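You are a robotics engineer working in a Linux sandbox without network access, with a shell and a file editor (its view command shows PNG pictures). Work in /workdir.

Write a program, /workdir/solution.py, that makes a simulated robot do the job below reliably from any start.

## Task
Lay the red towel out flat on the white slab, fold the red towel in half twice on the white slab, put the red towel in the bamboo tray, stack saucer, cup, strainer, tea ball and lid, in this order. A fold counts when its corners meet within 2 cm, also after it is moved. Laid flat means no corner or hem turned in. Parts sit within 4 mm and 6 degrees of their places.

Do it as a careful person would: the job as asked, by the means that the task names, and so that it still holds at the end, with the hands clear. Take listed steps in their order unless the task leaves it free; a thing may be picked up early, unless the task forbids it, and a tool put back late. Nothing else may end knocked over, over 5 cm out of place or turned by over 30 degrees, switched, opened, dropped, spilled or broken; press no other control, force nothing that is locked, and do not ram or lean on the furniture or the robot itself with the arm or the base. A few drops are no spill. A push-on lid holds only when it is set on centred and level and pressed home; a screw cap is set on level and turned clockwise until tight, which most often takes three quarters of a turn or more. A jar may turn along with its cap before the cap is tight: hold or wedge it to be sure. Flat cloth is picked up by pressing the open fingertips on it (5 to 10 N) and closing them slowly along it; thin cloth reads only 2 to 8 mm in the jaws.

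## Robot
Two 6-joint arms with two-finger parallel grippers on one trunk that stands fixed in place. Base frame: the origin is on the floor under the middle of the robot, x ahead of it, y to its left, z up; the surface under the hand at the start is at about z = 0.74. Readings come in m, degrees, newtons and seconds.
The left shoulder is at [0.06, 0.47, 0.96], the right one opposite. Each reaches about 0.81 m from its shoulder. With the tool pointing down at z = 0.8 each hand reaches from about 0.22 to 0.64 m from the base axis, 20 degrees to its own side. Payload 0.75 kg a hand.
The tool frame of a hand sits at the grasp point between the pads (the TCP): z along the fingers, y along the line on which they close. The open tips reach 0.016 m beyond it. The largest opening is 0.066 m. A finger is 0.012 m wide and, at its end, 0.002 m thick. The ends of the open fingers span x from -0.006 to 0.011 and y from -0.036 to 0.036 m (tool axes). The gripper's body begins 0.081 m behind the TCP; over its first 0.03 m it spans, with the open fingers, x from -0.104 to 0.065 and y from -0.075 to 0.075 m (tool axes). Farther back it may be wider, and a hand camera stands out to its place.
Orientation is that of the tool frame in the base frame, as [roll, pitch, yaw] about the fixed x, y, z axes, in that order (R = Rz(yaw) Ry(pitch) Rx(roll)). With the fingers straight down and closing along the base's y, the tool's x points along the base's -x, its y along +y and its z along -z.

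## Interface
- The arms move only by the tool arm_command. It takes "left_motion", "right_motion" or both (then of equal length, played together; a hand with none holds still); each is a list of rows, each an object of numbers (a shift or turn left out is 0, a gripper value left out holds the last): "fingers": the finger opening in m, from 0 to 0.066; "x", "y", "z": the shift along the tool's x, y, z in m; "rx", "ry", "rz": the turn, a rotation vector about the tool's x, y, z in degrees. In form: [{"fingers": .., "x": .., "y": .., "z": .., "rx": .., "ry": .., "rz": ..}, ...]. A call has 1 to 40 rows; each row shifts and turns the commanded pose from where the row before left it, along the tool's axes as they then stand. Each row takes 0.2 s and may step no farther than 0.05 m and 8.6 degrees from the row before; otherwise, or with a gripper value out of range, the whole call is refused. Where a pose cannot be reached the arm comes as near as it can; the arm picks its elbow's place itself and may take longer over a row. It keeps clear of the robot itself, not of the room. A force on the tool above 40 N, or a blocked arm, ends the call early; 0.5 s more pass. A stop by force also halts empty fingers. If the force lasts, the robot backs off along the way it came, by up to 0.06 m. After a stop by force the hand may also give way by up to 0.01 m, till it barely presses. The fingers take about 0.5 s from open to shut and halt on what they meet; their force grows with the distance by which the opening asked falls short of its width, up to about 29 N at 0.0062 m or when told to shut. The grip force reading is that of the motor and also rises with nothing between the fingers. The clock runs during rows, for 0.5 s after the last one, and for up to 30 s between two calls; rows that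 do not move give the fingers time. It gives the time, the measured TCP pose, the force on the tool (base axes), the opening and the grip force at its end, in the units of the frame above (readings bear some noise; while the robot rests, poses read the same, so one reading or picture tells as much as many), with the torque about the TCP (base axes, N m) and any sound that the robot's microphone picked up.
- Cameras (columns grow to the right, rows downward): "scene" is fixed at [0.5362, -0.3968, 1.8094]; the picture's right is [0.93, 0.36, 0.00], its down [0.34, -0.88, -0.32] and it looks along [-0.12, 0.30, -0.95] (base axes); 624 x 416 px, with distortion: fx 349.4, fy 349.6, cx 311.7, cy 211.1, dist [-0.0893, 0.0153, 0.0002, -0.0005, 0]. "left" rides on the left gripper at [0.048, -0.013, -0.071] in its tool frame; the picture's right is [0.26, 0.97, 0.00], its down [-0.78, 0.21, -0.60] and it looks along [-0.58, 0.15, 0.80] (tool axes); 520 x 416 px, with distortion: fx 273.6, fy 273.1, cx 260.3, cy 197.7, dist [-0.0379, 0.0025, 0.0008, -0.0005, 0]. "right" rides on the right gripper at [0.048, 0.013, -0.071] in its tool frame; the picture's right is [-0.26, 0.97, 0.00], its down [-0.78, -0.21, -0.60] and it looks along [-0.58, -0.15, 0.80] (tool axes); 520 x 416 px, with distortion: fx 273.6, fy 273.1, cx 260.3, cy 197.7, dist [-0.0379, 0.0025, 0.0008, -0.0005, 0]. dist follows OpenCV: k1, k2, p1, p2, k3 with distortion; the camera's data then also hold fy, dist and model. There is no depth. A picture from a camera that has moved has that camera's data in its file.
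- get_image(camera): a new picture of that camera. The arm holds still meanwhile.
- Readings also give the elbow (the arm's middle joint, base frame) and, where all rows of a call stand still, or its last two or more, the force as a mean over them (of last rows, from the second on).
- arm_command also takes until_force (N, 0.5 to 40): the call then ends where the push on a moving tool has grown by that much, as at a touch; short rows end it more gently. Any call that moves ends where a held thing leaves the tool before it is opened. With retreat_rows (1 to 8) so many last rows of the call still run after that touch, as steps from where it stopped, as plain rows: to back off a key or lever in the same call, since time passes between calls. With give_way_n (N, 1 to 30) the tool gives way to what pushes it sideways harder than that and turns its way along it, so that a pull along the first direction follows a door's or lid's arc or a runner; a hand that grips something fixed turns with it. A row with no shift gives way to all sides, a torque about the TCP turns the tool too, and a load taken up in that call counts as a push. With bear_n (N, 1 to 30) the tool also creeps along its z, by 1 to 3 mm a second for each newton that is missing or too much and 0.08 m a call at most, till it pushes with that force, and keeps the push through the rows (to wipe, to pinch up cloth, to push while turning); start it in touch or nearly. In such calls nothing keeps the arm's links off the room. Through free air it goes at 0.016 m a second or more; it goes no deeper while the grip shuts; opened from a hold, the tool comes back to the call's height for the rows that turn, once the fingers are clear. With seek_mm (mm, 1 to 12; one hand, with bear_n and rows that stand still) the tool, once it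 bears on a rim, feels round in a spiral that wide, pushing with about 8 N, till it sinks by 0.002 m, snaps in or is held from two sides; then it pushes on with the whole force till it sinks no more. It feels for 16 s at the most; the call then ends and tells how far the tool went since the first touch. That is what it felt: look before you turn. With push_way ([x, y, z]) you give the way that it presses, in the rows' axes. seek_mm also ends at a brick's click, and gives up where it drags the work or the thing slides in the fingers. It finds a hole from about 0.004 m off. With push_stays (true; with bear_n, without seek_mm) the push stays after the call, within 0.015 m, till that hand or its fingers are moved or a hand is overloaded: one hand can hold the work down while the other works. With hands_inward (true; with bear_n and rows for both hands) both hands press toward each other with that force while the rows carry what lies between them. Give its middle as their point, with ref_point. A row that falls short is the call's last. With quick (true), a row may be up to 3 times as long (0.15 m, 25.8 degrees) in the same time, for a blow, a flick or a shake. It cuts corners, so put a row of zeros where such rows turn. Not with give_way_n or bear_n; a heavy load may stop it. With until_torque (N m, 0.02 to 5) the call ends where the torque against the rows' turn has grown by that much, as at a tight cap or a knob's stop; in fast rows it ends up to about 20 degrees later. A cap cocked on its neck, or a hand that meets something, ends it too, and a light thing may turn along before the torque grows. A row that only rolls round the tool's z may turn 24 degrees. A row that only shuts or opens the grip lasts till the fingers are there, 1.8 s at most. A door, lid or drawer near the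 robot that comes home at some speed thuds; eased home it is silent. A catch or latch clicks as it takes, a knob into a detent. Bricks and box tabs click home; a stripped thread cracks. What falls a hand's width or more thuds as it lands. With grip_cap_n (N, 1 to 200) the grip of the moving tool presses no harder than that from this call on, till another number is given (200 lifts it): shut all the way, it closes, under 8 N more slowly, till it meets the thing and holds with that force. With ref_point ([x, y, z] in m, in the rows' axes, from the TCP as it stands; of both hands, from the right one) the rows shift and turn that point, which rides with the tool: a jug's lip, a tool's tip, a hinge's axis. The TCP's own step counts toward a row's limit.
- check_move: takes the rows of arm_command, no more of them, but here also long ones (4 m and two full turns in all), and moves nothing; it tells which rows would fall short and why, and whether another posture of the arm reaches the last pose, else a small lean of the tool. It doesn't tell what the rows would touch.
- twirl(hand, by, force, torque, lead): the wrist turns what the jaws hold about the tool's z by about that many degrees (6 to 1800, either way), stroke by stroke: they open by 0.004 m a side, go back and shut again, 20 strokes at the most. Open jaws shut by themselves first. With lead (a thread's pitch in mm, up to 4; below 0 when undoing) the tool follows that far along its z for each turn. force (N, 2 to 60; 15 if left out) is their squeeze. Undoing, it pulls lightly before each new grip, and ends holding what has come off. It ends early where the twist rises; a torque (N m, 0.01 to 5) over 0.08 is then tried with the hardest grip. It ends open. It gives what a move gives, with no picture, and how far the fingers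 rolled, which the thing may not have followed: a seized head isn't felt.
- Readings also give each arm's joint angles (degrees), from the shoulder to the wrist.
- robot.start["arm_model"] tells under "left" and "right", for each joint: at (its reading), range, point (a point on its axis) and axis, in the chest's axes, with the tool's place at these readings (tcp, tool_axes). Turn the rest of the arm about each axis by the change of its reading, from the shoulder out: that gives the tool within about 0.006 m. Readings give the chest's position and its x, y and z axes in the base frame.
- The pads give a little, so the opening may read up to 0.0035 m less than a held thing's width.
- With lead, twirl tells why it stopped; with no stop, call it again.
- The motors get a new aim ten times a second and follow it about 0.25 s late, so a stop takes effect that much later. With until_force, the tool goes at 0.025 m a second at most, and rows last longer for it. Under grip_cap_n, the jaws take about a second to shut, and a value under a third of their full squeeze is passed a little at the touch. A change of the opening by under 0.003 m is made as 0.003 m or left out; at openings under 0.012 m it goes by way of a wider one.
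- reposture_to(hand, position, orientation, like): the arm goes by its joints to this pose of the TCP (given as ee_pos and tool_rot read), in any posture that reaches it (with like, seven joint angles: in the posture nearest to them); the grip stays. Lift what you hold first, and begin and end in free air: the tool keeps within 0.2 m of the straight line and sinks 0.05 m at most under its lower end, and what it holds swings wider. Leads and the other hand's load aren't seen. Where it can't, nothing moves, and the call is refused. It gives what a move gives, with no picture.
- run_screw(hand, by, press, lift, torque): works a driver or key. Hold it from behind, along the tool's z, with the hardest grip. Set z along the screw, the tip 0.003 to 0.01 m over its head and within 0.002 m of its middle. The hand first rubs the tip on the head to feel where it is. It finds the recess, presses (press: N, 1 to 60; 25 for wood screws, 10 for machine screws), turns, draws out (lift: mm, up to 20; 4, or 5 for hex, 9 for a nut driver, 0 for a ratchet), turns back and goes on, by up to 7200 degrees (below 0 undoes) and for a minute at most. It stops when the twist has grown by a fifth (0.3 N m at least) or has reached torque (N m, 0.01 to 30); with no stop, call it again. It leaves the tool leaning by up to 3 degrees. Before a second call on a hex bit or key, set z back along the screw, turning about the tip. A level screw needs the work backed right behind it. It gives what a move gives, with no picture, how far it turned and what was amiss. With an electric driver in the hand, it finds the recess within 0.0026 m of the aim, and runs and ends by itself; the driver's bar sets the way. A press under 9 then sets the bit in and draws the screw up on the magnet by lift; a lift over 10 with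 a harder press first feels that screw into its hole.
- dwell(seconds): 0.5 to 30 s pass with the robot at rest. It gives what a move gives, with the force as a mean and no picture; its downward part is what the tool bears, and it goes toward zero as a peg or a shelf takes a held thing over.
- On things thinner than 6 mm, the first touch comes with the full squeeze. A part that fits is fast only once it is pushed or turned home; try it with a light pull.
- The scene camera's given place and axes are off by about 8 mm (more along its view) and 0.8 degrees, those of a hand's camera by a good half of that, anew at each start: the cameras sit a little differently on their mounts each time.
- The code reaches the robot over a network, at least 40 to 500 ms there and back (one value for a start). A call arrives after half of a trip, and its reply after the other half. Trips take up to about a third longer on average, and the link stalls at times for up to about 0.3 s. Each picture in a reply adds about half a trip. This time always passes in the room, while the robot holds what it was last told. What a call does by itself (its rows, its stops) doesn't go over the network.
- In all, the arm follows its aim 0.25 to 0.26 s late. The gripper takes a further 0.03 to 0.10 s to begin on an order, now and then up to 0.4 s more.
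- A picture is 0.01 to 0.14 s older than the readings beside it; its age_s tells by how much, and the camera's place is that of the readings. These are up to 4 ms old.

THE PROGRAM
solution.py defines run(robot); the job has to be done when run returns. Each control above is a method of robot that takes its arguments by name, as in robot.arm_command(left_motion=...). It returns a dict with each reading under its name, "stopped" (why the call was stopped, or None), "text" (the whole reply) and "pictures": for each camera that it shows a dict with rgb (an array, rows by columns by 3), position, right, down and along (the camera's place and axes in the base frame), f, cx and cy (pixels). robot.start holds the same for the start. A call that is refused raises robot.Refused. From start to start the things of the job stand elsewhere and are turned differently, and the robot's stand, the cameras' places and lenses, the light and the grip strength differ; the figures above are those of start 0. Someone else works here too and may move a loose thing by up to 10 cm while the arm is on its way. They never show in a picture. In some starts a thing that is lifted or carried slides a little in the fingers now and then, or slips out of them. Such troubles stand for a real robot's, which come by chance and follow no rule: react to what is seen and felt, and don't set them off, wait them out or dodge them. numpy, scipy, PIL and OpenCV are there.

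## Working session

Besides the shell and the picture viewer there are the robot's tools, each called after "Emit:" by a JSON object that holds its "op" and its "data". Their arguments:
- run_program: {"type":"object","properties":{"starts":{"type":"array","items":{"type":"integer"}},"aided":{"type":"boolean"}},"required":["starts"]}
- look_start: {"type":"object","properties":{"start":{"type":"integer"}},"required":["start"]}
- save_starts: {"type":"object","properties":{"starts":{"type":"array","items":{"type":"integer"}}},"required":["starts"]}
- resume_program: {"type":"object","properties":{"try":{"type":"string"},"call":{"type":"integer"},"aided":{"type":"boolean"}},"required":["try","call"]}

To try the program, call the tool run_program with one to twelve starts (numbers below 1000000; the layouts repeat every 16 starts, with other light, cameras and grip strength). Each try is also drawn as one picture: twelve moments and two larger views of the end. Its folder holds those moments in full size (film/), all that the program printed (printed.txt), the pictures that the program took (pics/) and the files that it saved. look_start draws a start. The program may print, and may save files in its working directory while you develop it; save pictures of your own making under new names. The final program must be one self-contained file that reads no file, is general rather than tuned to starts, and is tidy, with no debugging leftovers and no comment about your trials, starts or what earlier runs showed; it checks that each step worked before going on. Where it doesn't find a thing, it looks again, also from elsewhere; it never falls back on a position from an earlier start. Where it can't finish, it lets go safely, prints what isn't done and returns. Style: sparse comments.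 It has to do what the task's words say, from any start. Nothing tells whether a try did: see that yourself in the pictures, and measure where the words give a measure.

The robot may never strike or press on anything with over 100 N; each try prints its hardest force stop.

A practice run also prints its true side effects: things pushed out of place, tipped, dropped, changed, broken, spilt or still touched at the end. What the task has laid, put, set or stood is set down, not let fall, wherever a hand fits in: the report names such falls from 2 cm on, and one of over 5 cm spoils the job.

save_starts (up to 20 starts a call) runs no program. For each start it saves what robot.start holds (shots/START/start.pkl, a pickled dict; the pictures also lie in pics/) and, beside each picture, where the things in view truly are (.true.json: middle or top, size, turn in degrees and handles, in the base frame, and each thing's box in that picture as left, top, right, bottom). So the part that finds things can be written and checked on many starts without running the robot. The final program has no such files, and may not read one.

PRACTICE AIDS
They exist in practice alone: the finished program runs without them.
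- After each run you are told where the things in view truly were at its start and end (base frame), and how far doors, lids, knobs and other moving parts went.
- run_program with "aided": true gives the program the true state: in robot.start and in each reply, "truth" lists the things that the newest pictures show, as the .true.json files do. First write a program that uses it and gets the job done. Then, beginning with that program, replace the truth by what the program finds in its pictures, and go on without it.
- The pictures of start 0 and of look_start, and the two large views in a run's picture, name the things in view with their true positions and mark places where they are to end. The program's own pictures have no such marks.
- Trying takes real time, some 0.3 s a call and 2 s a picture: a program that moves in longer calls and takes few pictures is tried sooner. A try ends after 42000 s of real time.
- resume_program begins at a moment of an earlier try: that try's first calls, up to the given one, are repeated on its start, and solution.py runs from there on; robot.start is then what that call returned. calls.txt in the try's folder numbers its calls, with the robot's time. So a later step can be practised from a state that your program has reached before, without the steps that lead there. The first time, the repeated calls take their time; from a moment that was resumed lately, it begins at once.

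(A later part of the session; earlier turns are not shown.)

```bash
cd /workdir && cat src/base.py src/cloth.py
```

```text
from functools import cached_property

import numpy as np
import cv2
from scipy import ndimage, optimize
from scipy.spatial.transform import Rotation as Rot

TIP = np.array([0.003, 0.0, 0.016])     # middle of the fingertips, tool axes
UPPER, FORE, WRIST = np.array([0.0595, 0.0, 0.3]), 0.3, 0.2
LOW = np.radians([-170, -100, 24, -170, 16, -172])
HIGH = np.radians([170, 68, 174, 170, 123, 172])
BAND = np.radians([0.12, 0.7, 0.4, 0.25, 0.22, 0.15])      # how far friction holds a joint behind its order
STIFF = np.array([45.0, 160, 140, 12, 35, 12])              # N m a radian
BODY_BALLS = [(x, y, -0.089, 0.017) for x in (-0.014, 0.014) for y in (-0.06, -0.03, 0, 0.03, 0.06)] + \
             [(-0.085, 0, -0.115, 0.031), (-0.045, 0, -0.125, 0.02), (0, 0, -0.125, 0.032), (0, 0, -0.16, 0.032)]
FINGER_BALLS = [(0.003, 0.001, 0.011, 0.006), (0.002, 0.005, -0.004, 0.011), (0.001, 0.008, -0.027, 0.018), (0, 0.008, -0.055, 0.027)]
SHUT_FINGERS = np.array([(x, s * y, z) for s in (-1, 1) for xs, y, z in (((-2, 9), 4, 16), ((-12, 14), 17, -14), ((-28, 26), 42, -45)) for x in xs]) / 1000
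OPEN = 0.066
SLAB = (0.4, 0.5)
UP = np.array([0.0, 0.0, 1.0])


class Trouble(Exception):
    pass


class Slip(Exception):
    pass


# ---------------------------------------------------------------- geometry

def unit(v):
    v = np.asarray(v, float)
    return v / max(np.linalg.norm(v), 1e-9)


def dist(a, b):
    return float(np.linalg.norm(np.asarray(a)[:2] - np.asarray(b)[:2]))


def heading(v):
    return np.degrees(np.arctan2(v[1], v[0]))


def direction(deg):
    return np.array([np.cos(np.radians(deg)), np.sin(np.radians(deg)), 0.0])


def wrap(angle, period=360.0):
    return (angle + period / 2) % period - period / 2


def at(p, z):
    return np.array([p[0], p[1], z], float)


def about_y(a):
    c, s = np.cos(a), np.sin(a)
    return np.array([[c, 0, s], [0, 1, 0], [-s, 0, c]])


def about_z(a):
    c, s = np.cos(a), np.sin(a)
    return np.array([[c, -s, 0], [s, c, 0], [0, 0, 1]])


def turned(vector):
    return cv2.Rodrigues(np.array(vector, float))[0]


def turn_between(Ra, Rb):
    return Rot.from_matrix(Ra.T @ Rb).as_rotvec()


def tool(yaw, tilt=0.0, spin=0.0):
    """Fingers down, leaning by tilt toward the heading yaw and closing across it, then spun about their own axis."""
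    return about_z(np.radians(yaw)) @ about_y(np.radians(180 - tilt)) @ about_z(np.radians(spin))


# ---------------------------------------------------------------- arms

class Hand:
    """Poses are those of the fingertips' middle; joint vectors are in radians, without the offsets the motors don't see."""

    def __init__(self, name, start):
        self.name, self.side = name, 1.0 if name == 'left' else -1.0
        self.shoulder = np.array(start['chest position'], float) + start['arm_model'][name]['point'][1]
        self.offset, self.shift = np.zeros(6), np.zeros(3)
        self.mount = self.load = None
        self.read(start)
        self.order = self.aim = self.slack = self.q

    def links(self, q):
        upper = about_z(q[0]) @ about_y(q[1])
        fore = upper @ about_y(q[2])
        R = fore @ about_z(q[3]) @ about_y(q[4]) @ about_z(q[5])
        elbow = self.shoulder + self.shift + upper @ UPPER
        wrist = elbow + FORE * fore[:, 2]
        return elbow, wrist, wrist + WRIST * R[:, 2], R

    def forward(self, q):
        _, _, tcp, R = self.links(q)
        return tcp + R @ TIP, R

    def inverse(self, tip, R, near):
        w = tip - R @ TIP - WRIST * R[:, 2] - self.shoulder - self.shift
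        upper, crook = np.linalg.norm(UPPER), np.arctan2(UPPER[0], UPPER[2])
        bend = np.arccos(np.clip((w @ w - upper ** 2 - FORE ** 2) / (2 * upper * FORE), -1, 1))
        rise = np.arctan2(np.hypot(w[0], w[1]), w[2]) - np.arctan2(FORE * np.sin(bend), upper + FORE * np.cos(bend))
        arm = [np.arctan2(w[1], w[0]), rise - crook, bend + crook]
        M = (about_z(arm[0]) @ about_y(arm[1] + arm[2])).T @ R
        a, b, c = np.arctan2(M[1, 2], M[0, 2]), np.arccos(np.clip(M[2, 2], -1, 1)), np.arctan2(M[2, 1], -M[2, 0])
        return near + wrap(np.array(arm + [a, b, c]) - near, 2 * np.pi)

    def read(self, reply):
        n, s = self.name, -self.side
        j = reply[n + '_joint angles']
        R = Rot.from_euler('xyz', reply[n + '_tool_rot'], degrees=True).as_matrix()
        rough = np.radians([s * j[0], j[1], j[3], s * j[4], j[5], s * j[6]])
        fine = self.inverse(reply[n + '_ee_pos'] + self.shift + R @ TIP, R, rough)
        self.q = fine if np.abs(fine - rough).max() < 0.01 else rough
        self.gap, self.grip, self.force = reply[n + '_finger_gap'], reply[n + '_grip_force'], np.array(reply[n + '_ft_force'], float)

    def order_for(self, aim, gain=1.0):
        """The order that brings the joints to aim: friction holds each a dead band behind its order, at slack."""
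        change = aim - self.slack
        moves = np.abs(change) > 0.15 * BAND
        self.slack = np.where(moves, self.slack + change, self.slack)
        self.order = np.where(moves, self.slack + np.sign(change) * BAND - (1 - gain) * change, self.order)
        self.aim = aim
        return self.order

    def row(self, a, b):
        (_, _, p, R), (_, _, p2, R2) = self.links(a), self.links(b)
        return [*map(float, R.T @ (p2 - p)), *map(float, np.degrees(turn_between(R, R2)))]

    def pushing(self, q, force):
        """The aim at which the soft joints push with this force where the fingertips are held up at q."""
        tip = self.forward(q)[0]
        return q + np.array([(self.forward(q + 1e-4 * e)[0] - tip) @ force for e in np.eye(6)]) / 1e-4 / STIFF

    @property
    def pose(self):
        return self.forward(self.q + self.offset)

    @property
    def tip(self):
        return self.pose[0]

    @property
    def goal(self):
        return self.forward(self.aim + self.offset)

    def bearing(self, p):
        return heading(np.asarray(p)[:2] - self.shoulder[:2])

    def reaches(self, tip, R, spare=0.0):
        q = self.inverse(np.asarray(tip, float), R, np.array([0, 0, 1, 0, 1.0, 0]))
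        return bool(np.all(q > LOW + np.radians(spare)) and np.all(q < HIGH - np.radians(spare)))

    def tilt_for(self, tip, yaw, wish=0.0):
        """The tilt nearest to wish with which tip is reached with ease, or None."""
        tilts = sorted(np.arange(-45.0, 80.0), key=lambda t: abs(t - wish))
        return next((t for t in tilts if self.reaches(tip, tool(yaw, t), 4)), None)

    def lean(self, tip, yaw=None, wish=0.0):
        yaw = self.bearing(tip) if yaw is None else yaw
        tilt = self.tilt_for(tip, yaw, wish)
        if tilt is None:
            raise Trouble(f'the {self.name} hand does not reach {np.round(tip, 2)}')
        return tool(yaw, tilt)

    def ease(self, tip, R, spare=4.0):
        """R, leant toward or away from the shoulder by as little as the reach needs."""
        axis = np.cross(direction(self.bearing(tip)), UP)
        for tilt in sorted(np.radians(np.arange(-60.0, 80.0, 2)), key=abs):
            if self.reaches(tip, turned(tilt * axis) @ R, spare):
                return turned(tilt * axis) @ R
        raise Trouble(f'the {self.name} hand does not reach {np.round(tip, 2)}')

    def balls(self, tip, R, gap=OPEN):
        """Centres and radii of balls that fill the hand and the forearm."""
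        fingers = [(x, s * (gap / 2 + y), z, r) for s in (-1, 1) for x, y, z, r in FINGER_BALLS]
        own = np.array(BODY_BALLS + fingers + [(0.05, -0.013 * self.side, -0.073, 0.017)])
        elbow, wrist, tcp, _ = self.links(self.inverse(np.asarray(tip, float), R, np.array([0, 0, 1, 0, 1.0, 0])))
        return np.r_[tcp + own[:, :3] @ R.T, np.linspace(wrist, elbow, 7)], np.r_[own[:, 3], [0.035] * 7]


def space(a, b):
    """Least distance between two sets of balls."""
    return float((np.linalg.norm(a[0][:, None] - b[0], axis=2) - a[1][:, None] - b[1]).min())


class Rig:
    def __init__(self, robot):
        self.robot = robot
        self.left, self.right = Hand('left', robot.start), Hand('right', robot.start)
        self.hands = (self.left, self.right)
        self.last = robot.start
        self.table = 0.74
        self.scene = self.slab = self.slab_yaw = self.border = self.tray_home = None
        self.white, self.leeway = {}, 0.0

    def command(self, **arguments):
        """True if all rows were played."""
        try:
            self.last = self.robot.arm_command(**arguments)
        except self.robot.Refused:
            print('!! refused', sys.exc_info()[1]) #D
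            return False
        for h in self.hands:
            h.read(self.last)
        return not (self.last['stopped'] or 'short by' in self.last['text'])

    def spacing(self, steps):
        states = {h: steps.get(h, (h.q, None)) for h in self.hands}
        return space(*(h.balls(*h.forward(q + h.offset), opening or h.gap) for h, (q, opening) in states.items()))

    def send(self, tracks, free=True, gain=1.0, **options):
        """tracks: hand -> [(joints, opening)], one a row. True if all rows were played."""
        rows, longest = {h: [] for h in tracks}, np.array([0.045, 7.8]) * (3.28 if options.get('quick') else 1)
        if min(self.spacing(dict(zip(tracks, steps))) for steps in zip(*tracks.values())) < min(self.spacing({}) - 0.004, 0):
            raise Trouble('the hands would meet')
        for steps in zip(*tracks.values()):
            before = {h: h.order for h in tracks}
            moves = {h: h.order_for(aim, gain) - before[h] for h, (aim, _) in zip(tracks, steps)}
            for n in range(1, 200):
                parts = [[h.row(before[h] + moves[h] * k / n, before[h] + moves[h] * (k + 1) / n) for k in range(n)] for h in tracks]
                if np.all(np.linalg.norm(np.reshape(parts, (-1, 2, 3)), axis=2) < longest):
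                    break
            for h, own, (_, opening) in zip(tracks, parts, steps):
                grip = {} if opening is None else {'fingers': float(np.clip(opening, 0, OPEN))}
                rows[h] += [dict(zip(('x', 'y', 'z', 'rx', 'ry', 'rz'), row), **grip) for row in own]
        played = all(self.command(**{h.name + '_motion': r[k:k + 40] for h, r in rows.items()}, **options) for k in range(0, len(rows[h]), 40))
        for h in tracks:
            if not played:
                h.order = h.aim = h.slack = h.q
            elif free:
                h.order, h.slack = h.order + h.q - h.slack, h.q
        return played

    def go(self, goals, step=0.03, turn=6.0, rest=0, press=0.0, **options):
        """goals: hand -> (tip, rotation, opening) or a list of such; None keeps a value. The hands move together."""
        goals = {h: g if isinstance(g, list) else [g] for h, g in goals.items()}
        tracks = {h: [] for h in goals}
        now = {h: h.goal for h in goals}
        for k in range(len(next(iter(goals.values())))):
            legs, n = {}, 1
            for h, g in goals.items():
                tip, R, opening = (tuple(g[k]) + (None, None))[:3]
                tip, R = now[h][0] if tip is None else np.asarray(tip, float), now[h][1] if R is None else R
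                legs[h] = (*now[h], tip, turn_between(now[h][1], R), opening)
                n = max(n, np.linalg.norm(tip - now[h][0]) / step, np.degrees(np.linalg.norm(legs[h][3])) / turn)
                now[h] = (tip, R)
            n = int(np.ceil(n - 1e-6))
            for h, (a, Ra, b, w, opening) in legs.items():
                for i in range(1, n + 1):
                    near, tip = (tracks[h][-1][0] if tracks[h] else h.aim) + h.offset, a + (b - a) * i / n
                    q = h.inverse(tip, h.ease(tip, Ra @ turned(w * i / n), 0), near)
                    tracks[h].append((q - h.offset, opening))
        if press:
            tracks, options['free'] = {h: [(h.pushing(q, -press * UP), opening) for q, opening in t] for h, t in tracks.items()}, False
        return self.send({h: t + [t[-1]] * rest for h, t in tracks.items()}, **options)

    def settle(self, hands, within=0.0015, tries=3, height=None):
        """Repeats the last aim till the fingertips are there, within that much aside and that height."""
        for _ in range(tries):
            off = [h for h in hands if dist(h.tip, h.goal[0]) > within or abs(h.tip[2] - h.goal[0][2]) > (height or within)]
            if off:
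                self.send({h: [(h.aim, None)] * 2 for h in off}, gain=0.5)

    def fingers(self, hands, opening, **options):
        """Moves only the fingers, and waits till they stand."""
        for _ in range(6):
            before = [h.gap for h in hands]
            self.command(**{h.name + '_motion': [{'fingers': float(opening)}] for h in hands}, **options)
            if all(abs(h.gap - gap) < 0.0004 or abs(h.gap - opening) < 0.001 for h, gap in zip(hands, before)):
                break

    def picture(self, camera):
        return self.robot.get_image(camera=camera)['pictures'][camera]

    def look(self, hand=None):
        return self.place(View(self.picture(hand.name if hand else 'scene'), hand))

    def place(self, view):
        hand = view.hand
        if self.scene is None:
            return view
        view.white = self.white[hand]
        view.clear = np.ones(view.rgb.shape[:2], np.uint8)
        if hand:
            _, _, tcp, R = hand.links(hand.q + hand.offset)
            view.p, view.R = tcp + R @ hand.mount[0], R @ hand.mount[1]
            if hand.gap > 0.02:
                view.clear[hand.fingers] = 0
            else:
                cv2.fillConvexPoly(view.clear, cv2.convexHull(view.pixels(tcp + SHUT_FINGERS @ R.T).astype(np.int32)), 0)
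        else:
            view.p, view.R = self.scene
        return view


# ---------------------------------------------------------------- seeing the towel

LONG, SHORT = 0.39, 0.27


def redness(rgb):
    r, g, b = np.moveaxis(rgb, -1, 0)
    return (r - g - 1.35 * np.maximum(g - b, 0)) / (r + 0.08)


class Top:
    """What a view shows of a level square, as seen from above: rows run along x, columns along y."""

    def __init__(self, view, centre, half, step):
        self.view, self.step, self.origin = view, step, np.asarray(centre, float) - [half, half, 0]
        n = int(2 * half / step)
        pixels = view.pixels(self.places(np.stack(np.meshgrid(np.arange(n), np.arange(n)), -1))).astype(np.float32)
        self.rgb = cv2.remap(view.rgb, pixels, None, cv2.INTER_LINEAR).astype(np.float32) / view.white
        self.seen = cv2.remap(view.clear, pixels, None, cv2.INTER_NEAREST) > 0

    @cached_property
    def open(self):
        return self.shaped(self.seen, cv2.MORPH_ERODE, 0.008)

    @cached_property
    def red(self):
        return redness(self.rgb)

    @cached_property
    def cloth(self):
        pink = self.shaped((self.red > 0.075) & (self.rgb[..., 0] - self.rgb[..., 1] > 0.03) & self.seen, cv2.MORPH_OPEN, 0.002)
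        red = self.shaped(pink & (self.red > 0.3), cv2.MORPH_OPEN, 0.004)
        return ndimage.binary_fill_holes(ndimage.binary_propagation(red, mask=self.shaped(pink, cv2.MORPH_CLOSE, 0.012)))

    @cached_property
    def points(self):
        return self.places(np.argwhere(self.cloth)[:, ::-1])

    @cached_property
    def rim(self):
        """Points of the cloth's outline where it is in plain view, and the ways into the cloth from them."""
        pieces = [np.zeros((2, 0, 3))]
        for line in self.outlines():
            inward = np.cross(UP, np.roll(line, -5, 0) - np.roll(line, 5, 0)) / 0.01
            pieces.append(np.array([line, inward])[:, self.value(self.open, line) > 0.99])
        return np.concatenate(pieces, 1)

    def shaped(self, mask, how, width):
        n = int(width / self.step) | 1
        disc = cv2.getStructuringElement(cv2.MORPH_ELLIPSE, (n, n))
        return cv2.morphologyEx(mask.astype(np.uint8), how, disc, borderType=cv2.BORDER_CONSTANT, borderValue=0) > 0

    def places(self, pixels):
        pixels = np.asarray(pixels, float)
        return self.origin + self.step * np.stack([pixels[..., 1], pixels[..., 0], 0 * pixels[..., 0]], -1)

    def pixels(self, places):
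        return (np.asarray(places, float) - self.origin)[..., 1::-1] / self.step

    def value(self, image, places):
        return sample(image.astype(np.float32), self.pixels(places))

    def outlines(self):
        """Of each piece of cloth, counter-clockwise, a point a millimetre."""
        for line in cv2.findContours(self.cloth.astype(np.uint8), cv2.RETR_EXTERNAL, cv2.CHAIN_APPROX_NONE)[0]:
            if cv2.contourArea(line) * self.step ** 2 > 5e-4:
                line = self.places(ndimage.gaussian_filter1d(line[:, 0].astype(float), 0.8, axis=0, mode='wrap'))
                line = np.r_[line, line[:1]]
                way = np.r_[0, np.cumsum(np.linalg.norm(np.diff(line, axis=0), axis=1))]
                yield np.array([np.interp(np.arange(0, way[-1], 0.001), way, k) for k in line.T]).T

    def grain(self, places):
        """Heading of the stripes there, up to a quarter turn, and how clear it is."""
        smooth = cv2.GaussianBlur(self.red, (0, 0), 0.0008 / self.step)
        slope = self.value(cv2.Sobel(smooth, -1, 0, 1), places) + 1j * self.value(cv2.Sobel(smooth, -1, 1, 0), places)
        total = np.sum(slope ** 4 / (np.abs(slope) ** 2 + 1e-9))
        return np.degrees(np.angle(total)) / 4, abs(total) / (np.sum(np.abs(slope) ** 2) + 1e-9)


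def angles_of(line, span):
    """The inner angle at each point of an outline, between the points that many before and after it."""
    ahead, behind = np.roll(line, -span, 0) - line, np.roll(line, span, 0) - line
    return np.degrees(np.arctan2(np.cross(ahead, behind)[:, 2], np.sum(ahead * behind, 1))) % 360


def straight(points):
    """Middle and direction of the line through the points, and how far they stray from it."""
    middle = points.mean(0)
    way = np.linalg.svd(points - middle)[2][0]
    way *= np.sign(way @ (points[-1] - points[0]))
    return middle, way, float(np.sqrt(np.mean(np.cross(points - middle, way)[:, 2] ** 2)))


class Corner:
    """Where two straight edges of the outline meet. flaw is under 1 for a corner of the towel; ear is how much of its tip is missing."""

    def __init__(self, top, line, k):
        legs = [line[(k + s * np.arange(16, 46)) % len(line)] for s in (1, -1)]
        legs = [leg[top.value(top.open, leg) > 0.99] for leg in legs]
        self.flaw, self.point = np.inf, line[k]
        if min(map(len, legs)) < 12:
            return
        (p, a, bent_a), (q, b, bent_b) = map(straight, legs)
        self.point = p + a * np.cross(q - p, b)[2] / (np.cross(a, b)[2] + 1e-9)
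        self.edges, self.inward = (a, b), unit(a + b)
        self.ear = float(np.linalg.norm(line - self.point, axis=1).min())
        steps = np.arange(0.008, 0.05, 0.001)
        inside = self.point + steps[:, None, None] * a + steps[:, None] * b
        grain, clear = top.grain(inside[top.value(top.cloth & top.open, inside) > 0.99])
        self.flaws = np.array([abs(np.degrees(np.arccos(np.clip(a @ b, -1, 1))) - 90) / 20, max(bent_a, bent_b) / 0.002, self.ear / 0.022,
                               abs(wrap(grain - heading(self.inward) - 45, 90)) / 14, (1 - clear) / 0.7])
        self.flaw = float(self.flaws.max() + 0.1 * self.flaws.sum()) / 1.3


def find_corners(top):
    found = []
    for line in top.outlines():
        angle = angles_of(line, 28)
        peaks = (angle < 135) & (angle == ndimage.minimum_filter1d(angle, 35, mode='wrap')) & (top.value(top.open, line) > 0.99)
        found += [Corner(top, line, k) for k in np.nonzero(peaks)[0]]
    return sorted((c for c in found if c.flaw < 3), key=lambda c: c.flaw)


def box_of(top):
    """Corners of the least rectangle round the cloth, counter-clockwise."""
    box = np.array([at(p, top.origin[2]) for p in cv2.boxPoints(cv2.minAreaRect(top.points[:, :2].astype(np.float32)))])
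    return box if np.cross(box[1] - box[0], box[2] - box[1])[2] > 0 else box[::-1]


class Sheet:
    """The cloth as a four-cornered shape of this size (across, along the heading about yaw).

    Corners run counter-clockwise from the far left one, and each side follows its corner.
    lack is what each side falls short of its length, waist the same between the sides (along, across); depth runs through the middle."""

    def __init__(self, top, size=(LONG, SHORT), yaw=0.0):
        line, box = max(top.outlines(), key=len), box_of(top)
        self.share = len(top.points) * top.step ** 2 / np.prod(size)
        self.yaw = yaw + wrap(heading(box[1] - box[0]) - yaw, 90)
        ends = [int(np.argmax(line @ direction(self.yaw + turn))) for turn in (45, 135, 225, 315)]
        sides = [np.roll(line, -a, 0)[:(b - a) % len(line) + 1] - line[a] for a, b in zip(ends, np.roll(ends, -1))]
        self.corners, self.angles = line[ends], ndimage.minimum_filter1d(angles_of(line, 20), 9, mode='wrap')[ends]
        self.lack = np.tile(size[::-1], 2) - [np.linalg.norm(side[-1]) for side in sides]
        self.dents = np.array([np.abs(np.cross(side, unit(side[-1]))[:, 2]).max() for side in sides])
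        self.lines = [straight(start + side[len(side) // 6:len(side) - len(side) // 6])[:2] for start, side in zip(self.corners, sides)]
        self.waist = [size[1 - k] - abs((self.lines[1 - k][0] - self.lines[3 - k][0]) @ direction(self.yaw + 90 * k)) for k in (0, 1)]
        far = line - self.lines[3][0]
        self.depth = np.cross(self.lines[3][1], far)[np.abs(far @ self.lines[3][1]) < 0.03, 2].max(initial=0)
        k = int(size[0] > size[1])
        self.yaw = yaw + wrap(heading(self.lines[k][1] - self.lines[k + 2][1]) - yaw, 90)
        self.middle = at(sum((self.lines[1 - k][0] + self.lines[3 - k][0]) @ way / 2 * way for k in (0, 1) for way in [direction(self.yaw + 90 * k)]), line[0, 2])
        along, across = (line @ about_z(np.radians(self.yaw))).T[:2]
        self.excess = np.array([[np.ptp(a[np.abs(b - spot) < 0.008]) - length for spot in np.linspace(b.max() - 0.022, b.min() + 0.022, 4)]
                                for a, b, length in ((along, across, size[1]), (across, along, size[0]))])
        print('   sheet %.3f yaw %.0f' % (self.share, self.yaw), self.angles.round(), (self.lack * 1000).round(), (self.dents * 1000).round(), (np.array(self.waist) * 1000).round(), round(self.depth * 1000)) #D


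def edge_between(left, right):
    """Middle, heading into the cloth and width."""
    return (left + right) / 2, heading(left - right) - 90, dist(left, right)
```

```bash
cd /workdir && cat src/towel.py src/flat.py
```

```text
# ---------------------------------------------------------------- handling the towel

BITE = 0.022        # how far inside a corner the fingers close


def holds(h):
    return 0.0007 < h.gap < 0.016


def other(rig, h):
    return rig.right if h is rig.left else rig.left


def nearer_hand(rig, p):
    return min(rig.hands, key=lambda h: dist(h.shoulder, p))


def nearest_x(rig):
    return max(rig.slab[0] - 0.2, 0.245)


def has_room(rig, points):
    """Whether a hand there keeps clear of the robot's stand and the tea things."""
    return (points[..., 0] > nearest_x(rig) - 0.015) & (points[..., 1] < rig.border - 0.03)


def carry(h, p, tilt=0.0, yaw=None):
    p = np.array(p, float)
    return p, h.lean(p, yaw, tilt)


def draw(rig, path, **options):
    """Moves hands that hold the towel through these poses. Raises Slip if one loses it."""
    for _ in range(3):
        played = rig.go({h: [poses[h] for poses in path] for h in path[0]}, **options)
        if not all(holds(h) for h in path[0]):
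            print('   SLIP', [(h.gap, h.tip) for h in path[0]]) #D
            raise Slip
        if played:
            break
        path = path[int(np.argmin([sum(np.linalg.norm(h.tip - poses[h][0]) for h in poses) for poses in path])):]


def overview(rig, height=0.001):
    top = Top(rig.look(), rig.slab + [0, -0.1, height], 0.56, 0.002)
    if not list(top.outlines()):
        raise Trouble('the towel was not found')
    return top


def stand_back(rig, height=0.001):
    """An overview with the hands out of the way. Notes how far the tea things reach onto the slab."""
    park(rig)
    top = overview(rig, height)
    dark = (top.rgb[..., 0] < 0.6) & top.seen & ~top.shaped(top.cloth, cv2.MORPH_DILATE, 0.012)
    slab = cv2.fillConvexPoly(np.zeros(dark.shape, np.uint8), top.pixels(rectangle(rig.slab, rig.slab_yaw, SLAB, 0)).astype(np.int32), 1)
    patches, count = ndimage.label(top.shaped(dark & (slab > 0), cv2.MORPH_OPEN, 0.014))
    spans = [top.places(np.argwhere(patches == k + 1)[:, ::-1])[:, 1] - rig.slab[1] for k in range(count)]
    rig.border = rig.slab[1] + max(min([0.24] + [y.min() for y in spans if y.max() > 0.235]), 0.12)
    return top


def facing(h, p, distance=0.12):
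    """A pose from which the open fingers point at p."""
    tools = [tool(h.bearing(p), tilt) for tilt in sorted(range(-40, 60, 2), key=abs)]
    R = next((R for R in tools if h.reaches(p - distance * R[:, 2], R, 4)), None)
    if R is None:
        raise Slip
    return p - distance * R[:, 2], R, OPEN


def hover(rig, spots):
    """A close view of each hand's spot."""
    rig.go({h: facing(h, at(p, rig.table)) for h, p in spots.items()})
    return {h: Top(rig.look(h), at(p, rig.table + 0.001), 0.15, 0.001) for h, p in spots.items()}


def squeeze(rig, hands):
    """Jaws that meet soft cloth early stop with little force; shut anew, they press it flat."""
    for _ in range(2):
        weak = [h for h in hands if holds(h) and h.grip < 12]
        if weak:
            rig.go({h: (None, None, h.gap + 0.003) for h in weak}, free=False)
            rig.go({h: (None, None, 0) for h in weak}, rest=1, free=False)


def pinch(rig, poses, force=1.0):
    """Gathers the cloth with the fingertips on the table, and eases off to shut them."""
    rig.go({h: [(p + 0.05 * UP, R, OPEN), (p + 0.012 * UP, R)] for h, (p, R) in poses.items()})
    rig.settle(poses, 0.002)
    rig.go({h: (p - 0.002 * UP, R) for h, (p, R) in poses.items()}, step=0.005, free=False)
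    down = {h: h.aim for h in poses}
    e1 = {h: h.tip - poses[h][0] for h in poses} #D
    for _ in range(3):
        rows = int(max(h.gap for h in poses) / 0.009) + 1
        if rig.send({h: [(h.pushing(down[h], -force * UP), w) for w in [None, *np.linspace(h.gap, 0.014, rows + 1)[1:]]] for h in poses}, free=False):
            break
    for _ in range(3):
        if rig.send({h: [(down[h], 0)] * 2 for h in poses}, free=False):
            break
    g0 = {h: (h.gap, h.grip) for h in poses} #D
    squeeze(rig, poses)
    for h in poses: print('  pinch', h.name, poses[h][0][:2], 'tilt %.0f' % np.degrees(np.arccos(-poses[h][1][2, 2])), 'down', (e1[h] * 1000).round(1), 'shut', ((h.tip - poses[h][0]) * 1000).round(1), 'gap', h.gap, h.grip, g0[h], 't', rig.last['clock']) #D
    return all(holds(h) for h in poses)


def let_go(rig, hands):
    rig.go({h: [(None, None, max(h.gap, 0.012)), (None, None, max(h.gap, 0.024)), (h.tip + 0.05 * UP,),
                (*carry(h, at(h.tip, max(h.tip[2] + 0.05, rig.table + 0.12))), OPEN)] for h in hands}, step=0.02)


def put_down(rig):
    """Draws what the hands hold down onto the table and lets go."""
    holding = [h for h in rig.hands if holds(h)]
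    for hands in [h for h in rig.hands if h not in holding], holding:
        if hands and hands is holding and hands[0].tip[2] > rig.table + 0.04:
            middle = np.mean([h.tip for h in hands], 0)
            end = at([0.3 if middle[0] > 0.42 else 0.5, 0.06 * sum(h.side for h in hands) - 0.02], rig.table + 0.03)
            rig.go({h: (h.tip + end - middle,) for h in hands}, step=0.02, free=False)
        if hands:
            rig.fingers(hands, 0.03)
            rig.go({h: (at(h.tip, max(h.tip[2], rig.table + 0.14)),) for h in hands})
            park(rig, hands)


def slide(rig, start, goal, spots):
    """Moves the towel from start to goal (centre, heading) under fingertips pressed on each hand's spot (ahead, left)."""
    def poses(share, height):
        centre, yaw = (a + share * (b - a) for a, b in zip(start, goal))
        taut = 1 + 0.04 * share * (len(spots) - 1)
        places = {h: at(centre + ahead * direction(yaw) + taut * left * direction(yaw + 90), rig.table + height) for h, (ahead, left) in spots.items()}
        return {h: (p, h.ease(p, tool(yaw - (start[1] + goal[1]) / 2 - 45 * h.side), 1), 0.03) for h, p in places.items()}

    for height in (0.08, 0.015):
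        rig.go(poses(0, height))
    rig.go(poses(0, -0.004), step=0.006, free=False)
    rig.go({h: [poses(share, -0.004)[h] for share in (0.33, 0.67, 1)] for h in spots}, step=0.01, free=False)
    rig.go(poses(1, 0.06), step=0.015)


def pull(rig, sheet, shift):
    """Draws the spread towel along the table by its leading side. Gives it as it lies then."""
    centre, spot = sheet.corners.mean(0), unit(at(shift, 0)) * [0.07, 0.15, 0]
    slide(rig, (centre, 0.0), (centre + shift + 0.008 * unit(shift), 0.0), {nearer_hand(rig, centre + spot + shift): spot[:2]})
    return Sheet(stand_back(rig))


# ---------------------------------------------------------------- laying the towel flat

DIAGONAL = float(np.hypot(LONG, SHORT))
BLUNT = 113.0


def lane(rig):
    """Where the middle between the hands keeps clear of the tea things."""
    return min(rig.slab[1] - 0.02, rig.border - 0.25, 0.02)


def near_hem(rig):
    return max(rig.slab[0] - 0.195, 0.275)


def end_of(rig, top, way):
    """The cloth's farthest point that way with room for a hand, and the way into the cloth from there."""
    cloth = top.points
    free = cloth[has_room(rig, cloth)]
    if not len(free):
        raise Slip
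    point = free[np.argmax(free @ way)]
    return point, unit(cloth[np.linalg.norm(cloth - point, axis=1) < 0.045].mean(0) - point)


def straddling(rig, h, p, inward):
    """A pose with the fingertips level, on both sides of the line from p inward as nearly as the arm can."""
    p = at(p, rig.table)
    off = wrap(heading(inward) - h.bearing(p), 180)
    for share in np.linspace(1, 0, 10):
        yaw = h.bearing(p) + share * off
        tilt = h.tilt_for(p, yaw)
        if tilt is not None and abs(tilt) <= (20 if share else 46):
            return p, tool(yaw, tilt)
    raise Slip


def take_open_corner(rig, top):
    """Grips a corner that lies open to view. Gives the hand, or None."""
    def handy(c, h):
        return has_room(rig, c.point) and dist(c.point + BITE * c.inward, h.shoulder) < 0.69

    for guess in [c for c in find_corners(top) if handy(c, nearer_hand(rig, c.point))][:3]:
        h = nearer_hand(rig, guess.point)
        park(rig, [other(rig, h)])
        for c in find_corners(hover(rig, {h: guess.point + BITE * guess.inward})[h]):
            if c.flaw < 1.2 and handy(c, h):
                if pinch(rig, {h: straddling(rig, h, c.point + (BITE + c.ear / 2) * c.inward, c.inward)}):
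                    return h
                let_go(rig, [h])
                break


def take_end(rig, h, guess, way):
    """Grips the cloth at its farthest point that way."""
    for bite in (BITE, BITE + 0.01, BITE + 0.02):
        for _ in range(4):
            point, inward = end_of(rig, hover(rig, {h: guess})[h], way)
            guess, moved = point, dist(point, guess)
            if moved < 0.03:
                break
        print('   end', point[:2], from_corner(rig, point)) #D
        if pinch(rig, {h: straddling(rig, h, point + bite * inward, inward)}):
            return
        let_go(rig, [h])
    raise Slip


def take_near_end(rig, top):
    way = unit([-1.0, -0.2, 0])
    point = end_of(rig, top, way)[0]
    h = nearer_hand(rig, point)
    park(rig, [other(rig, h)])
    take_end(rig, h, point, way)
    return h


def take_top_layer(rig, top):
    """A pinch in the middle of folded cloth takes its top layer alone."""
    middle = top.points[ndimage.distance_transform_edt(top.cloth)[top.cloth].argmax()]
    h, floor = nearer_hand(rig, middle), 0.006 * (rig.slab[1] - middle[1] > 0.33)
    for force in (2.0, 4.0, 6.0):
        if pinch(rig, {h: carry(h, at(middle, rig.table + floor + 0.003))}, force):
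            return h
        let_go(rig, [h])
    raise Slip


def hang_length(rig, h):
    """How far the towel hangs down from this hand, as the other hand sees it."""
    watcher = other(rig, h)
    rig.go({watcher: carry(watcher, [0.36, 0.4 * watcher.side, rig.table + 0.24], 35, -100 * watcher.side)})
    view, drops = rig.look(watcher), np.arange(0.1, 0.5, 0.003)
    pixels = view.pixels(h.tip - drops[:, None, None] * UP + np.arange(-0.12, 0.12, 0.003)[:, None] * direction(0))
    red = (redness(sample(view.rgb.astype(np.float32), pixels) / view.white) > 0.25) & view.within(pixels)
    patches, count = ndimage.label(ndimage.binary_dilation(ndimage.binary_opening(red), iterations=3))
    return drops[(patches == 1 + np.bincount(patches.ravel())[1:].argmax()).any(1)].max() if count else 0.3


def trail(rig, h):
    """Lets the towel hang out from the hand, and draws its tail out on the table. Gives its length, the tail's likely place and its way."""
    near = np.array([nearest_x(rig) + 0.02, min(-0.14 * h.side, rig.border - 0.06), rig.table])
    far = at([near[0] + 0.235, min(near[1] + 0.3 * h.side, rig.border - 0.08)], rig.table)
    draw(rig, [{h: carry(h, p, tilt)} for p, tilt in ((at(h.tip, max(h.tip[2], rig.table + 0.15)), 15),
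                                                      (at((h.tip + near) / 2, rig.table + 0.47), 35), (near + 0.49 * UP, 45))])
    length = np.clip(hang_length(rig, h) + 0.02, 0.22, DIAGONAL - BITE)
    print('  hangs %.3f' % length, lowest(rig, h)) #D
    draw(rig, [{h: carry(h, near + share * (far - near) + (length - sunk) * UP, tilt)} for share, sunk, tilt in
               ((0, -0.02, 45), (0.32, 0.025, 40), (0.74, 0.1, 35), (1, 0.18, 30))], step=0.02)
    return length, near + np.interp(length, (0.22, 0.35), (0.55, 0.37)) * (far - near), unit(near - far)


def abreast(rig, x, height, width, tilt):
    return {h: carry(h, [x, lane(rig) + h.side * width / 2, rig.table + height], tilt, -50 * h.side) for h in rig.hands}


def stretch(rig, height, least, most, by_way_of=()):
    """Draws the towel taut between the hands. Gives their distance."""
    x = nearest_x(rig) + 0.275
    raised = {h: carry(h, at(h.tip, max(h.tip[2], rig.table + 0.14)), 10) for h in rig.hands}
    draw(rig, [raised] + [abreast(rig, x - back, height + rise, least, tilt) for back, rise, tilt in (*by_way_of, (0, 0, 35))], step=0.025)
    for width in np.arange(least + 0.02, most + 0.001, 0.02):
        draw(rig, [abreast(rig, x, height, width, 35)], step=0.006, free=False)
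        if width - dist(rig.left.tip, rig.right.tip) > 0.014:
            break
    print('  taut %.3f' % dist(rig.left.tip, rig.right.tip), held_corners(rig)) #D
    return dist(rig.left.tip, rig.right.tip)


def swing_down(rig, x, height, width):
    """Swings the towel that hangs from this height onto the table so that it trails, and draws it toward the robot up to x."""
    draw(rig, [abreast(rig, x + 0.24, height + rise, width, 35) for rise in (0.015, 0)], rest=4)
    draw(rig, [abreast(rig, x + ahead, height - drop, width, tilt) for ahead, drop, tilt in
               ((0.31, -0.003, 35), (0.375, -0.006, 35), (0.26, 0.055, 30), (0.165, 0.145, 20), (0.115, 0.2, 15))], step=0.15, turn=20, quick=True)
    draw(rig, [abreast(rig, x + ahead, low, width + 0.004, tilt) for ahead, low, tilt in ((0.05, 0.04, 10), (0, 0.013, 3))], step=0.018)


def take_diagonal(rig, h):
    """Hung up by any point, the towel has a corner lowest. The hands take that in turn till they hold a diagonal, and lay it down."""
    for turn in range(6):
        length, tail, way = trail(rig, h)
        if length < 0.32:
            put_down_at = carry(h, at(h.tip, rig.table + 0.03))
            draw(rig, [{h: put_down_at}])
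            let_go(rig, [h])
            tail = end_of(rig, stand_back(rig), way)[0]
            h = nearer_hand(rig, tail - [0, 0.08 * h.side, 0])
            take_end(rig, h, tail, way)
            continue
        take_end(rig, other(rig, h), tail, way)
        width = stretch(rig, 0.27, 0.34 if length > 0.4 else 0.26, 0.44, ((0.19, -0.06, 20), (0.25, 0.03, 25)))
        draw(rig, [abreast(rig, nearest_x(rig) + ahead, height, width - 0.01, tilt) for ahead, height, tilt in
                   ((0.315, 0.23, 35), (0.235, 0.16, 30), (0.075, 0.05, 10), (0.015, 0.015, 0))], step=0.02)
        if width > DIAGONAL - 0.06 - 0.012 * turn:
            return
        let_go(rig, [h])
        park(rig, [h])
        h = other(rig, h)
    raise Slip


def peak_way(h):
    return unit([1.0, 0.6 * h.side, 0])


def take_long_edge(rig):
    """Laid down by its diagonal the towel has two peaks. The stripes tell the upper one, which the hand on its side takes."""
    top = overview(rig)
    middle = at((rig.left.tip + rig.right.tip) / 2, top.origin[2])
    grain = top.grain(middle + np.mgrid[0.05:0.125:0.002, -0.045:0.045:0.002, 0:1].reshape(3, -1).T)[0]
    peaks = {h: end_of(rig, top, peak_way(h))[0] for h in rig.hands}
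    h = min(peaks, key=lambda h: abs(wrap(grain - heading(peaks[h] - other(rig, h).tip), 90)))
    let_go(rig, [h])
    take_end(rig, h, peaks[h], peak_way(h))


def lay_out(rig):
    swing_down(rig, near_hem(rig) + 0.025, 0.297, stretch(rig, 0.33, 0.28, 0.38) - 0.011)
    let_go(rig, rig.hands)


def sweep(rig, h, origin, yaw, pin, path, gap):
    """One hand holds the towel down at pin while this one's fingertips graze it along the same threads.

    Places are (way from origin toward yaw, way to this hand's side, height)."""
    holder = other(rig, h)

    def pose(hand, place, lift=0.0):
        p = at(origin + place[0] * direction(yaw) + place[1] * direction(yaw + 90 * h.side), rig.table + place[2] + lift)
        p[:2] = max(p[0], 0.272), min(p[1], rig.border - 0.035)
        if hand is holder:
            return p, hand.lean(p, 0.3 * hand.bearing(p) - 63 * hand.side, 30), gap if pin[0] == 0 else 0.036
        along_hem = path[0][0] == path[1][0]
        R = tool(yaw - 90 * h.side, np.interp(place[1], (0.04, 0.19), (25, -10))) if along_hem else tool(yaw + 25 * h.side)
        return p, h.ease(p, R, 2), gap

    rig.go({holder: pose(holder, pin, 0.08), h: pose(h, path[0], 0.08)})
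    rig.go({holder: pose(holder, pin), h: pose(h, path[0], 0.012)}, step=0.014, free=False)
    rig.go({holder: pose(holder, pin)}, rest=1, press=9)
    rig.go({h: [pose(h, place) for place in path]}, step=0.012, free=False)
    print('  swept', h.name, len(path), ((holder.tip - pose(holder, pin)[0]) * 1000).round(1), ((h.tip - h.goal[0]) * 1000).round(1)) #D
    rig.go({holder: pose(holder, pin, 0.08), h: pose(h, path[-1], 0.08)})


def sweep_out(rig, sheet, k, height):
    """Sweeps along the long hem over corner k, out over the left (4) or right side (5), or out over the near hem (6)."""
    print('  HEM', k) #D
    if k < 4:
        side = 3 if k in (0, 3) else 1
        (middle, way), inside, end = sheet.lines[side], 0.026 * (2 - side), LONG / 2 + max(sheet.lack[side], 0) / 2 + 0.01
        if side == 1:
            middle, way = sheet.lines[3][0] - sheet.depth * direction(heading(sheet.lines[3][1]) - 90), sheet.lines[3][1]
        sweep(rig, rig.hands[k // 2], middle, heading(way) - 90, (inside, -0.13, 0), [(inside, 0.02 * side, height), (inside, end, height)], 0.036)
    elif k < 6:
        sweep(rig, rig.hands[k - 4], sheet.middle, sheet.yaw, (0, -0.12, 0), [(0, 0.06, height), (0, LONG / 2 + sheet.waist[1] / 2, height)], OPEN)
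    else:
        (middle, way), start = sheet.lines[3], min(2 * (SHORT - sheet.depth) + 0.028, 0.09)
        sweep(rig, other(rig, nearer_hand(rig, middle)), middle, heading(way) - 90, (-0.026, -0.012, 0), [(start - SHORT, 0, height), (0.005 - SHORT, 0, height)], 0.06)


def inward_at(points, k):
    return unit(unit(points[k - 1] - points[k]) + unit(points[k - 3] - points[k]))


def close_corners(rig, guesses, pairs=((0, 3), (1, 2))):
    """Where the corners lie as seen from close by, and their angles: a curled or tucked one is blunt."""
    points, angles = guesses.copy(), np.full(4, 180.0)
    for pair in pairs:
        tops = hover(rig, {h: guesses[k] + 0.015 * inward_at(guesses, k) for h, k in zip(rig.hands, pair)})
        for h, k in zip(rig.hands, pair):
            for line in sorted(tops[h].outlines(), key=len)[-1:]:
                end = int(np.argmin(line @ inward_at(guesses, k) + (np.linalg.norm(line - guesses[k], axis=1) > 0.045)))
                meeting = Corner(tops[h], line, end).point
                points[k] = meeting if dist(meeting, line[end]) < 0.02 else line[end]
                angles[k] = ndimage.minimum_filter1d(angles_of(line, 24), 11, mode='wrap')[end]
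    t = truth(rig, reply=rig.seen); c = t and mine(rig, t['own_corners']) #D
    print('   angles', angles.round().tolist(), t and [((d - p) * 1000).round().astype(int).tolist() for p in points for d in [min(c, key=lambda d: dist(d, p))]]) #D
    return points, angles


def iron(rig, points):
    """Strokes the near corners flat with the outer fingertips, and bends them back against their curl."""
    def poses(*path):
        goals = {}
        for h, k in zip(rig.hands, (1, 2)):
            inward = inward_at(points, k)
            R = h.ease(points[k], tool(heading(inward) + 90 * h.side))
            goals[h] = [(at(points[k] + (inside + gap / 2) * inward, rig.table + height), R, gap) for inside, height, gap in path]
        return goals

    rig.go(poses((0.04, 0.06, 0.05), (0.04, 0.012, 0.05)))
    rig.settle(rig.hands)
    rig.go(poses((0.024, 0.006, 0.05), (0.012, 0.003, 0.05), (0.005, 0.001, 0.05)), step=0.006, free=False)
    print('   iron', [((h.tip - h.goal[0]) * 1000).round(1) for h in rig.hands]) #D
    rig.go(poses((0.005, 0, 0.05), (0.005, 0, 0.05), (0.015, 0, 0.04)), press=2.5)
    rig.go(poses((0.015, 0.05, 0.04)), step=0.015)


def square_up(rig, sheet):
    """Slides the towel to where both hands can work on it. Gives it as it lies then."""
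    middle, yaw, _ = edge_between(*sheet.corners[[0, 3]])
    goal = at([near_hem(rig) + SHORT, lane(rig)], middle[2])
    if abs(yaw) > 11:
        slide(rig, (middle, yaw), (goal, 0.0), {h: (-0.11, 0.13 * h.side) for h in rig.hands})
        return Sheet(stand_back(rig))
    return pull(rig, sheet, goal - middle) if dist(middle, goal) > 0.035 else sheet


def onto_slab(rig, sheet):
    if abs(sheet.yaw) > 11 or abs(sheet.middle[0] - near_hem(rig) - SHORT / 2) > 0.035:
        sheet = square_up(rig, sheet)
    for _ in range(2):
        spots = (sheet.corners - rig.slab) @ about_z(rig.slab_yaw)
        room = at(np.array(SLAB) / 2 - 0.004, 1)
        shift = np.maximum(-room - spots.min(0), 0) + np.minimum(room - spots.max(0), 0)
        shift[1] = min(shift[1], rig.border - 0.015 - sheet.corners[:, 1].max())
        if np.linalg.norm(shift) > 0.007:
            sheet = pull(rig, sheet, shift)
    return sheet


def smooth(rig):
    """Sweeps out the worst corner or side, ever closer to the table, for as long as that helps. Gives the flat towel's corners, or None."""
    before, vain, patience, last = np.full(7, np.inf), np.zeros(7, int), [1, 2, 2, 1, 1, 1, 2], None
    for steps_left in range(9, -1, -1):
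        sheet = Sheet(stand_back(rig))
        if sheet.share < 0.7 or abs(sheet.lack[3]) > 0.09:
            break
        sheet = onto_slab(rig, sheet) if sheet.share > 0.955 else square_up(rig, sheet)
        flaws = np.maximum(sheet.lack, 0) + 0.5 * sheet.dents
        faults = np.r_[flaws + np.roll(flaws, 1) + 0.001 * np.maximum(sheet.angles - 105, 0), [2 * sheet.waist[1]] * 2, 8 * (SHORT - 0.006 - sheet.depth)]
        if sheet.share > 0.955 and sheet.lack.max() < 0.025 and sheet.dents.max() < 0.022 and max(sheet.waist) < 0.013:
            points, angles = close_corners(rig, sheet.corners)
            for _ in range(3):
                if angles[[0, 3]].max() > BLUNT or angles.max() > 138:
                    break
                iron(rig, points)
                points, angles = close_corners(rig, points)
                if angles.max() <= BLUNT:
                    break
            short = np.tile([SHORT, LONG], 2) - np.linalg.norm(points - np.roll(points, -1, 0), axis=1)
            print('   short', (short * 1000).round()) #D
            if angles.max() <= BLUNT and short.max() < 0.013:
                overview(rig) #D
                return points
            if any(angles[k] > BLUNT and vain[k] + (k == last) >= patience[k] for k in range(4)):
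                break
            faults[:4] += 0.06 * (angles > BLUNT)
        if last is not None:
            vain[last] += faults[last] > 0.8 * before[last]
        worth = faults * [0.7, 1, 1, 0.7, 1, 1, 1] * (vain < patience) * 0.7 ** vain
        last, before = int(worth.argmax()), faults
        if worth[last] < 0.45 * faults.max() or vain.sum() > 3 or not steps_left:
            break
        sweep_out(rig, sheet, last, 0.0008 if vain[last] else 0.002)


def turn_over(rig):
    """Lays the towel out anew by its far hem. Pleats fall out, and what was tucked under comes to lie on top."""
    sheet = Sheet(stand_back(rig))
    if sheet.share < 0.66 or abs(sheet.lack[3]) > 0.07:
        raise Slip
    points = close_corners(rig, square_up(rig, sheet).corners, [(0, 3)])[0]
    middle, yaw, width = edge_between(*(points[k] + 0.034 * unit(points[j] - points[k]) for k, j in ((0, 1), (3, 2))))
    ridge = Ridge(rig, middle, yaw + 180, {h: (0.027 - width / 2) * h.side for h in rig.hands})
    print('TURN') #D
    ridge.pinch(0.047, 0.001)
    ridge.tighten(0.006)
    ridge.lead([(0, 0.04, 0), (-0.03, 0.15, 20), (-0.06, 0.25, 40)], 0.022)
    ridge.lay([0.348, lane(rig)], 180.0, 0.23, (52, 31, 20, ROLL))
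    ridge.release()


def flatten(rig, folded):
    top = stand_back(rig)
    if Sheet(top).share < 0.9 or not folded:
        take_diagonal(rig, take_open_corner(rig, top) or take_near_end(rig, top) if not folded else take_top_layer(rig, top))
        take_long_edge(rig)
        lay_out(rig)
    for turns_left in range(3, -1, -1):
        corners = smooth(rig)
        if corners is not None:
            return corners
        if turns_left:
            turn_over(rig)
    raise Slip
```

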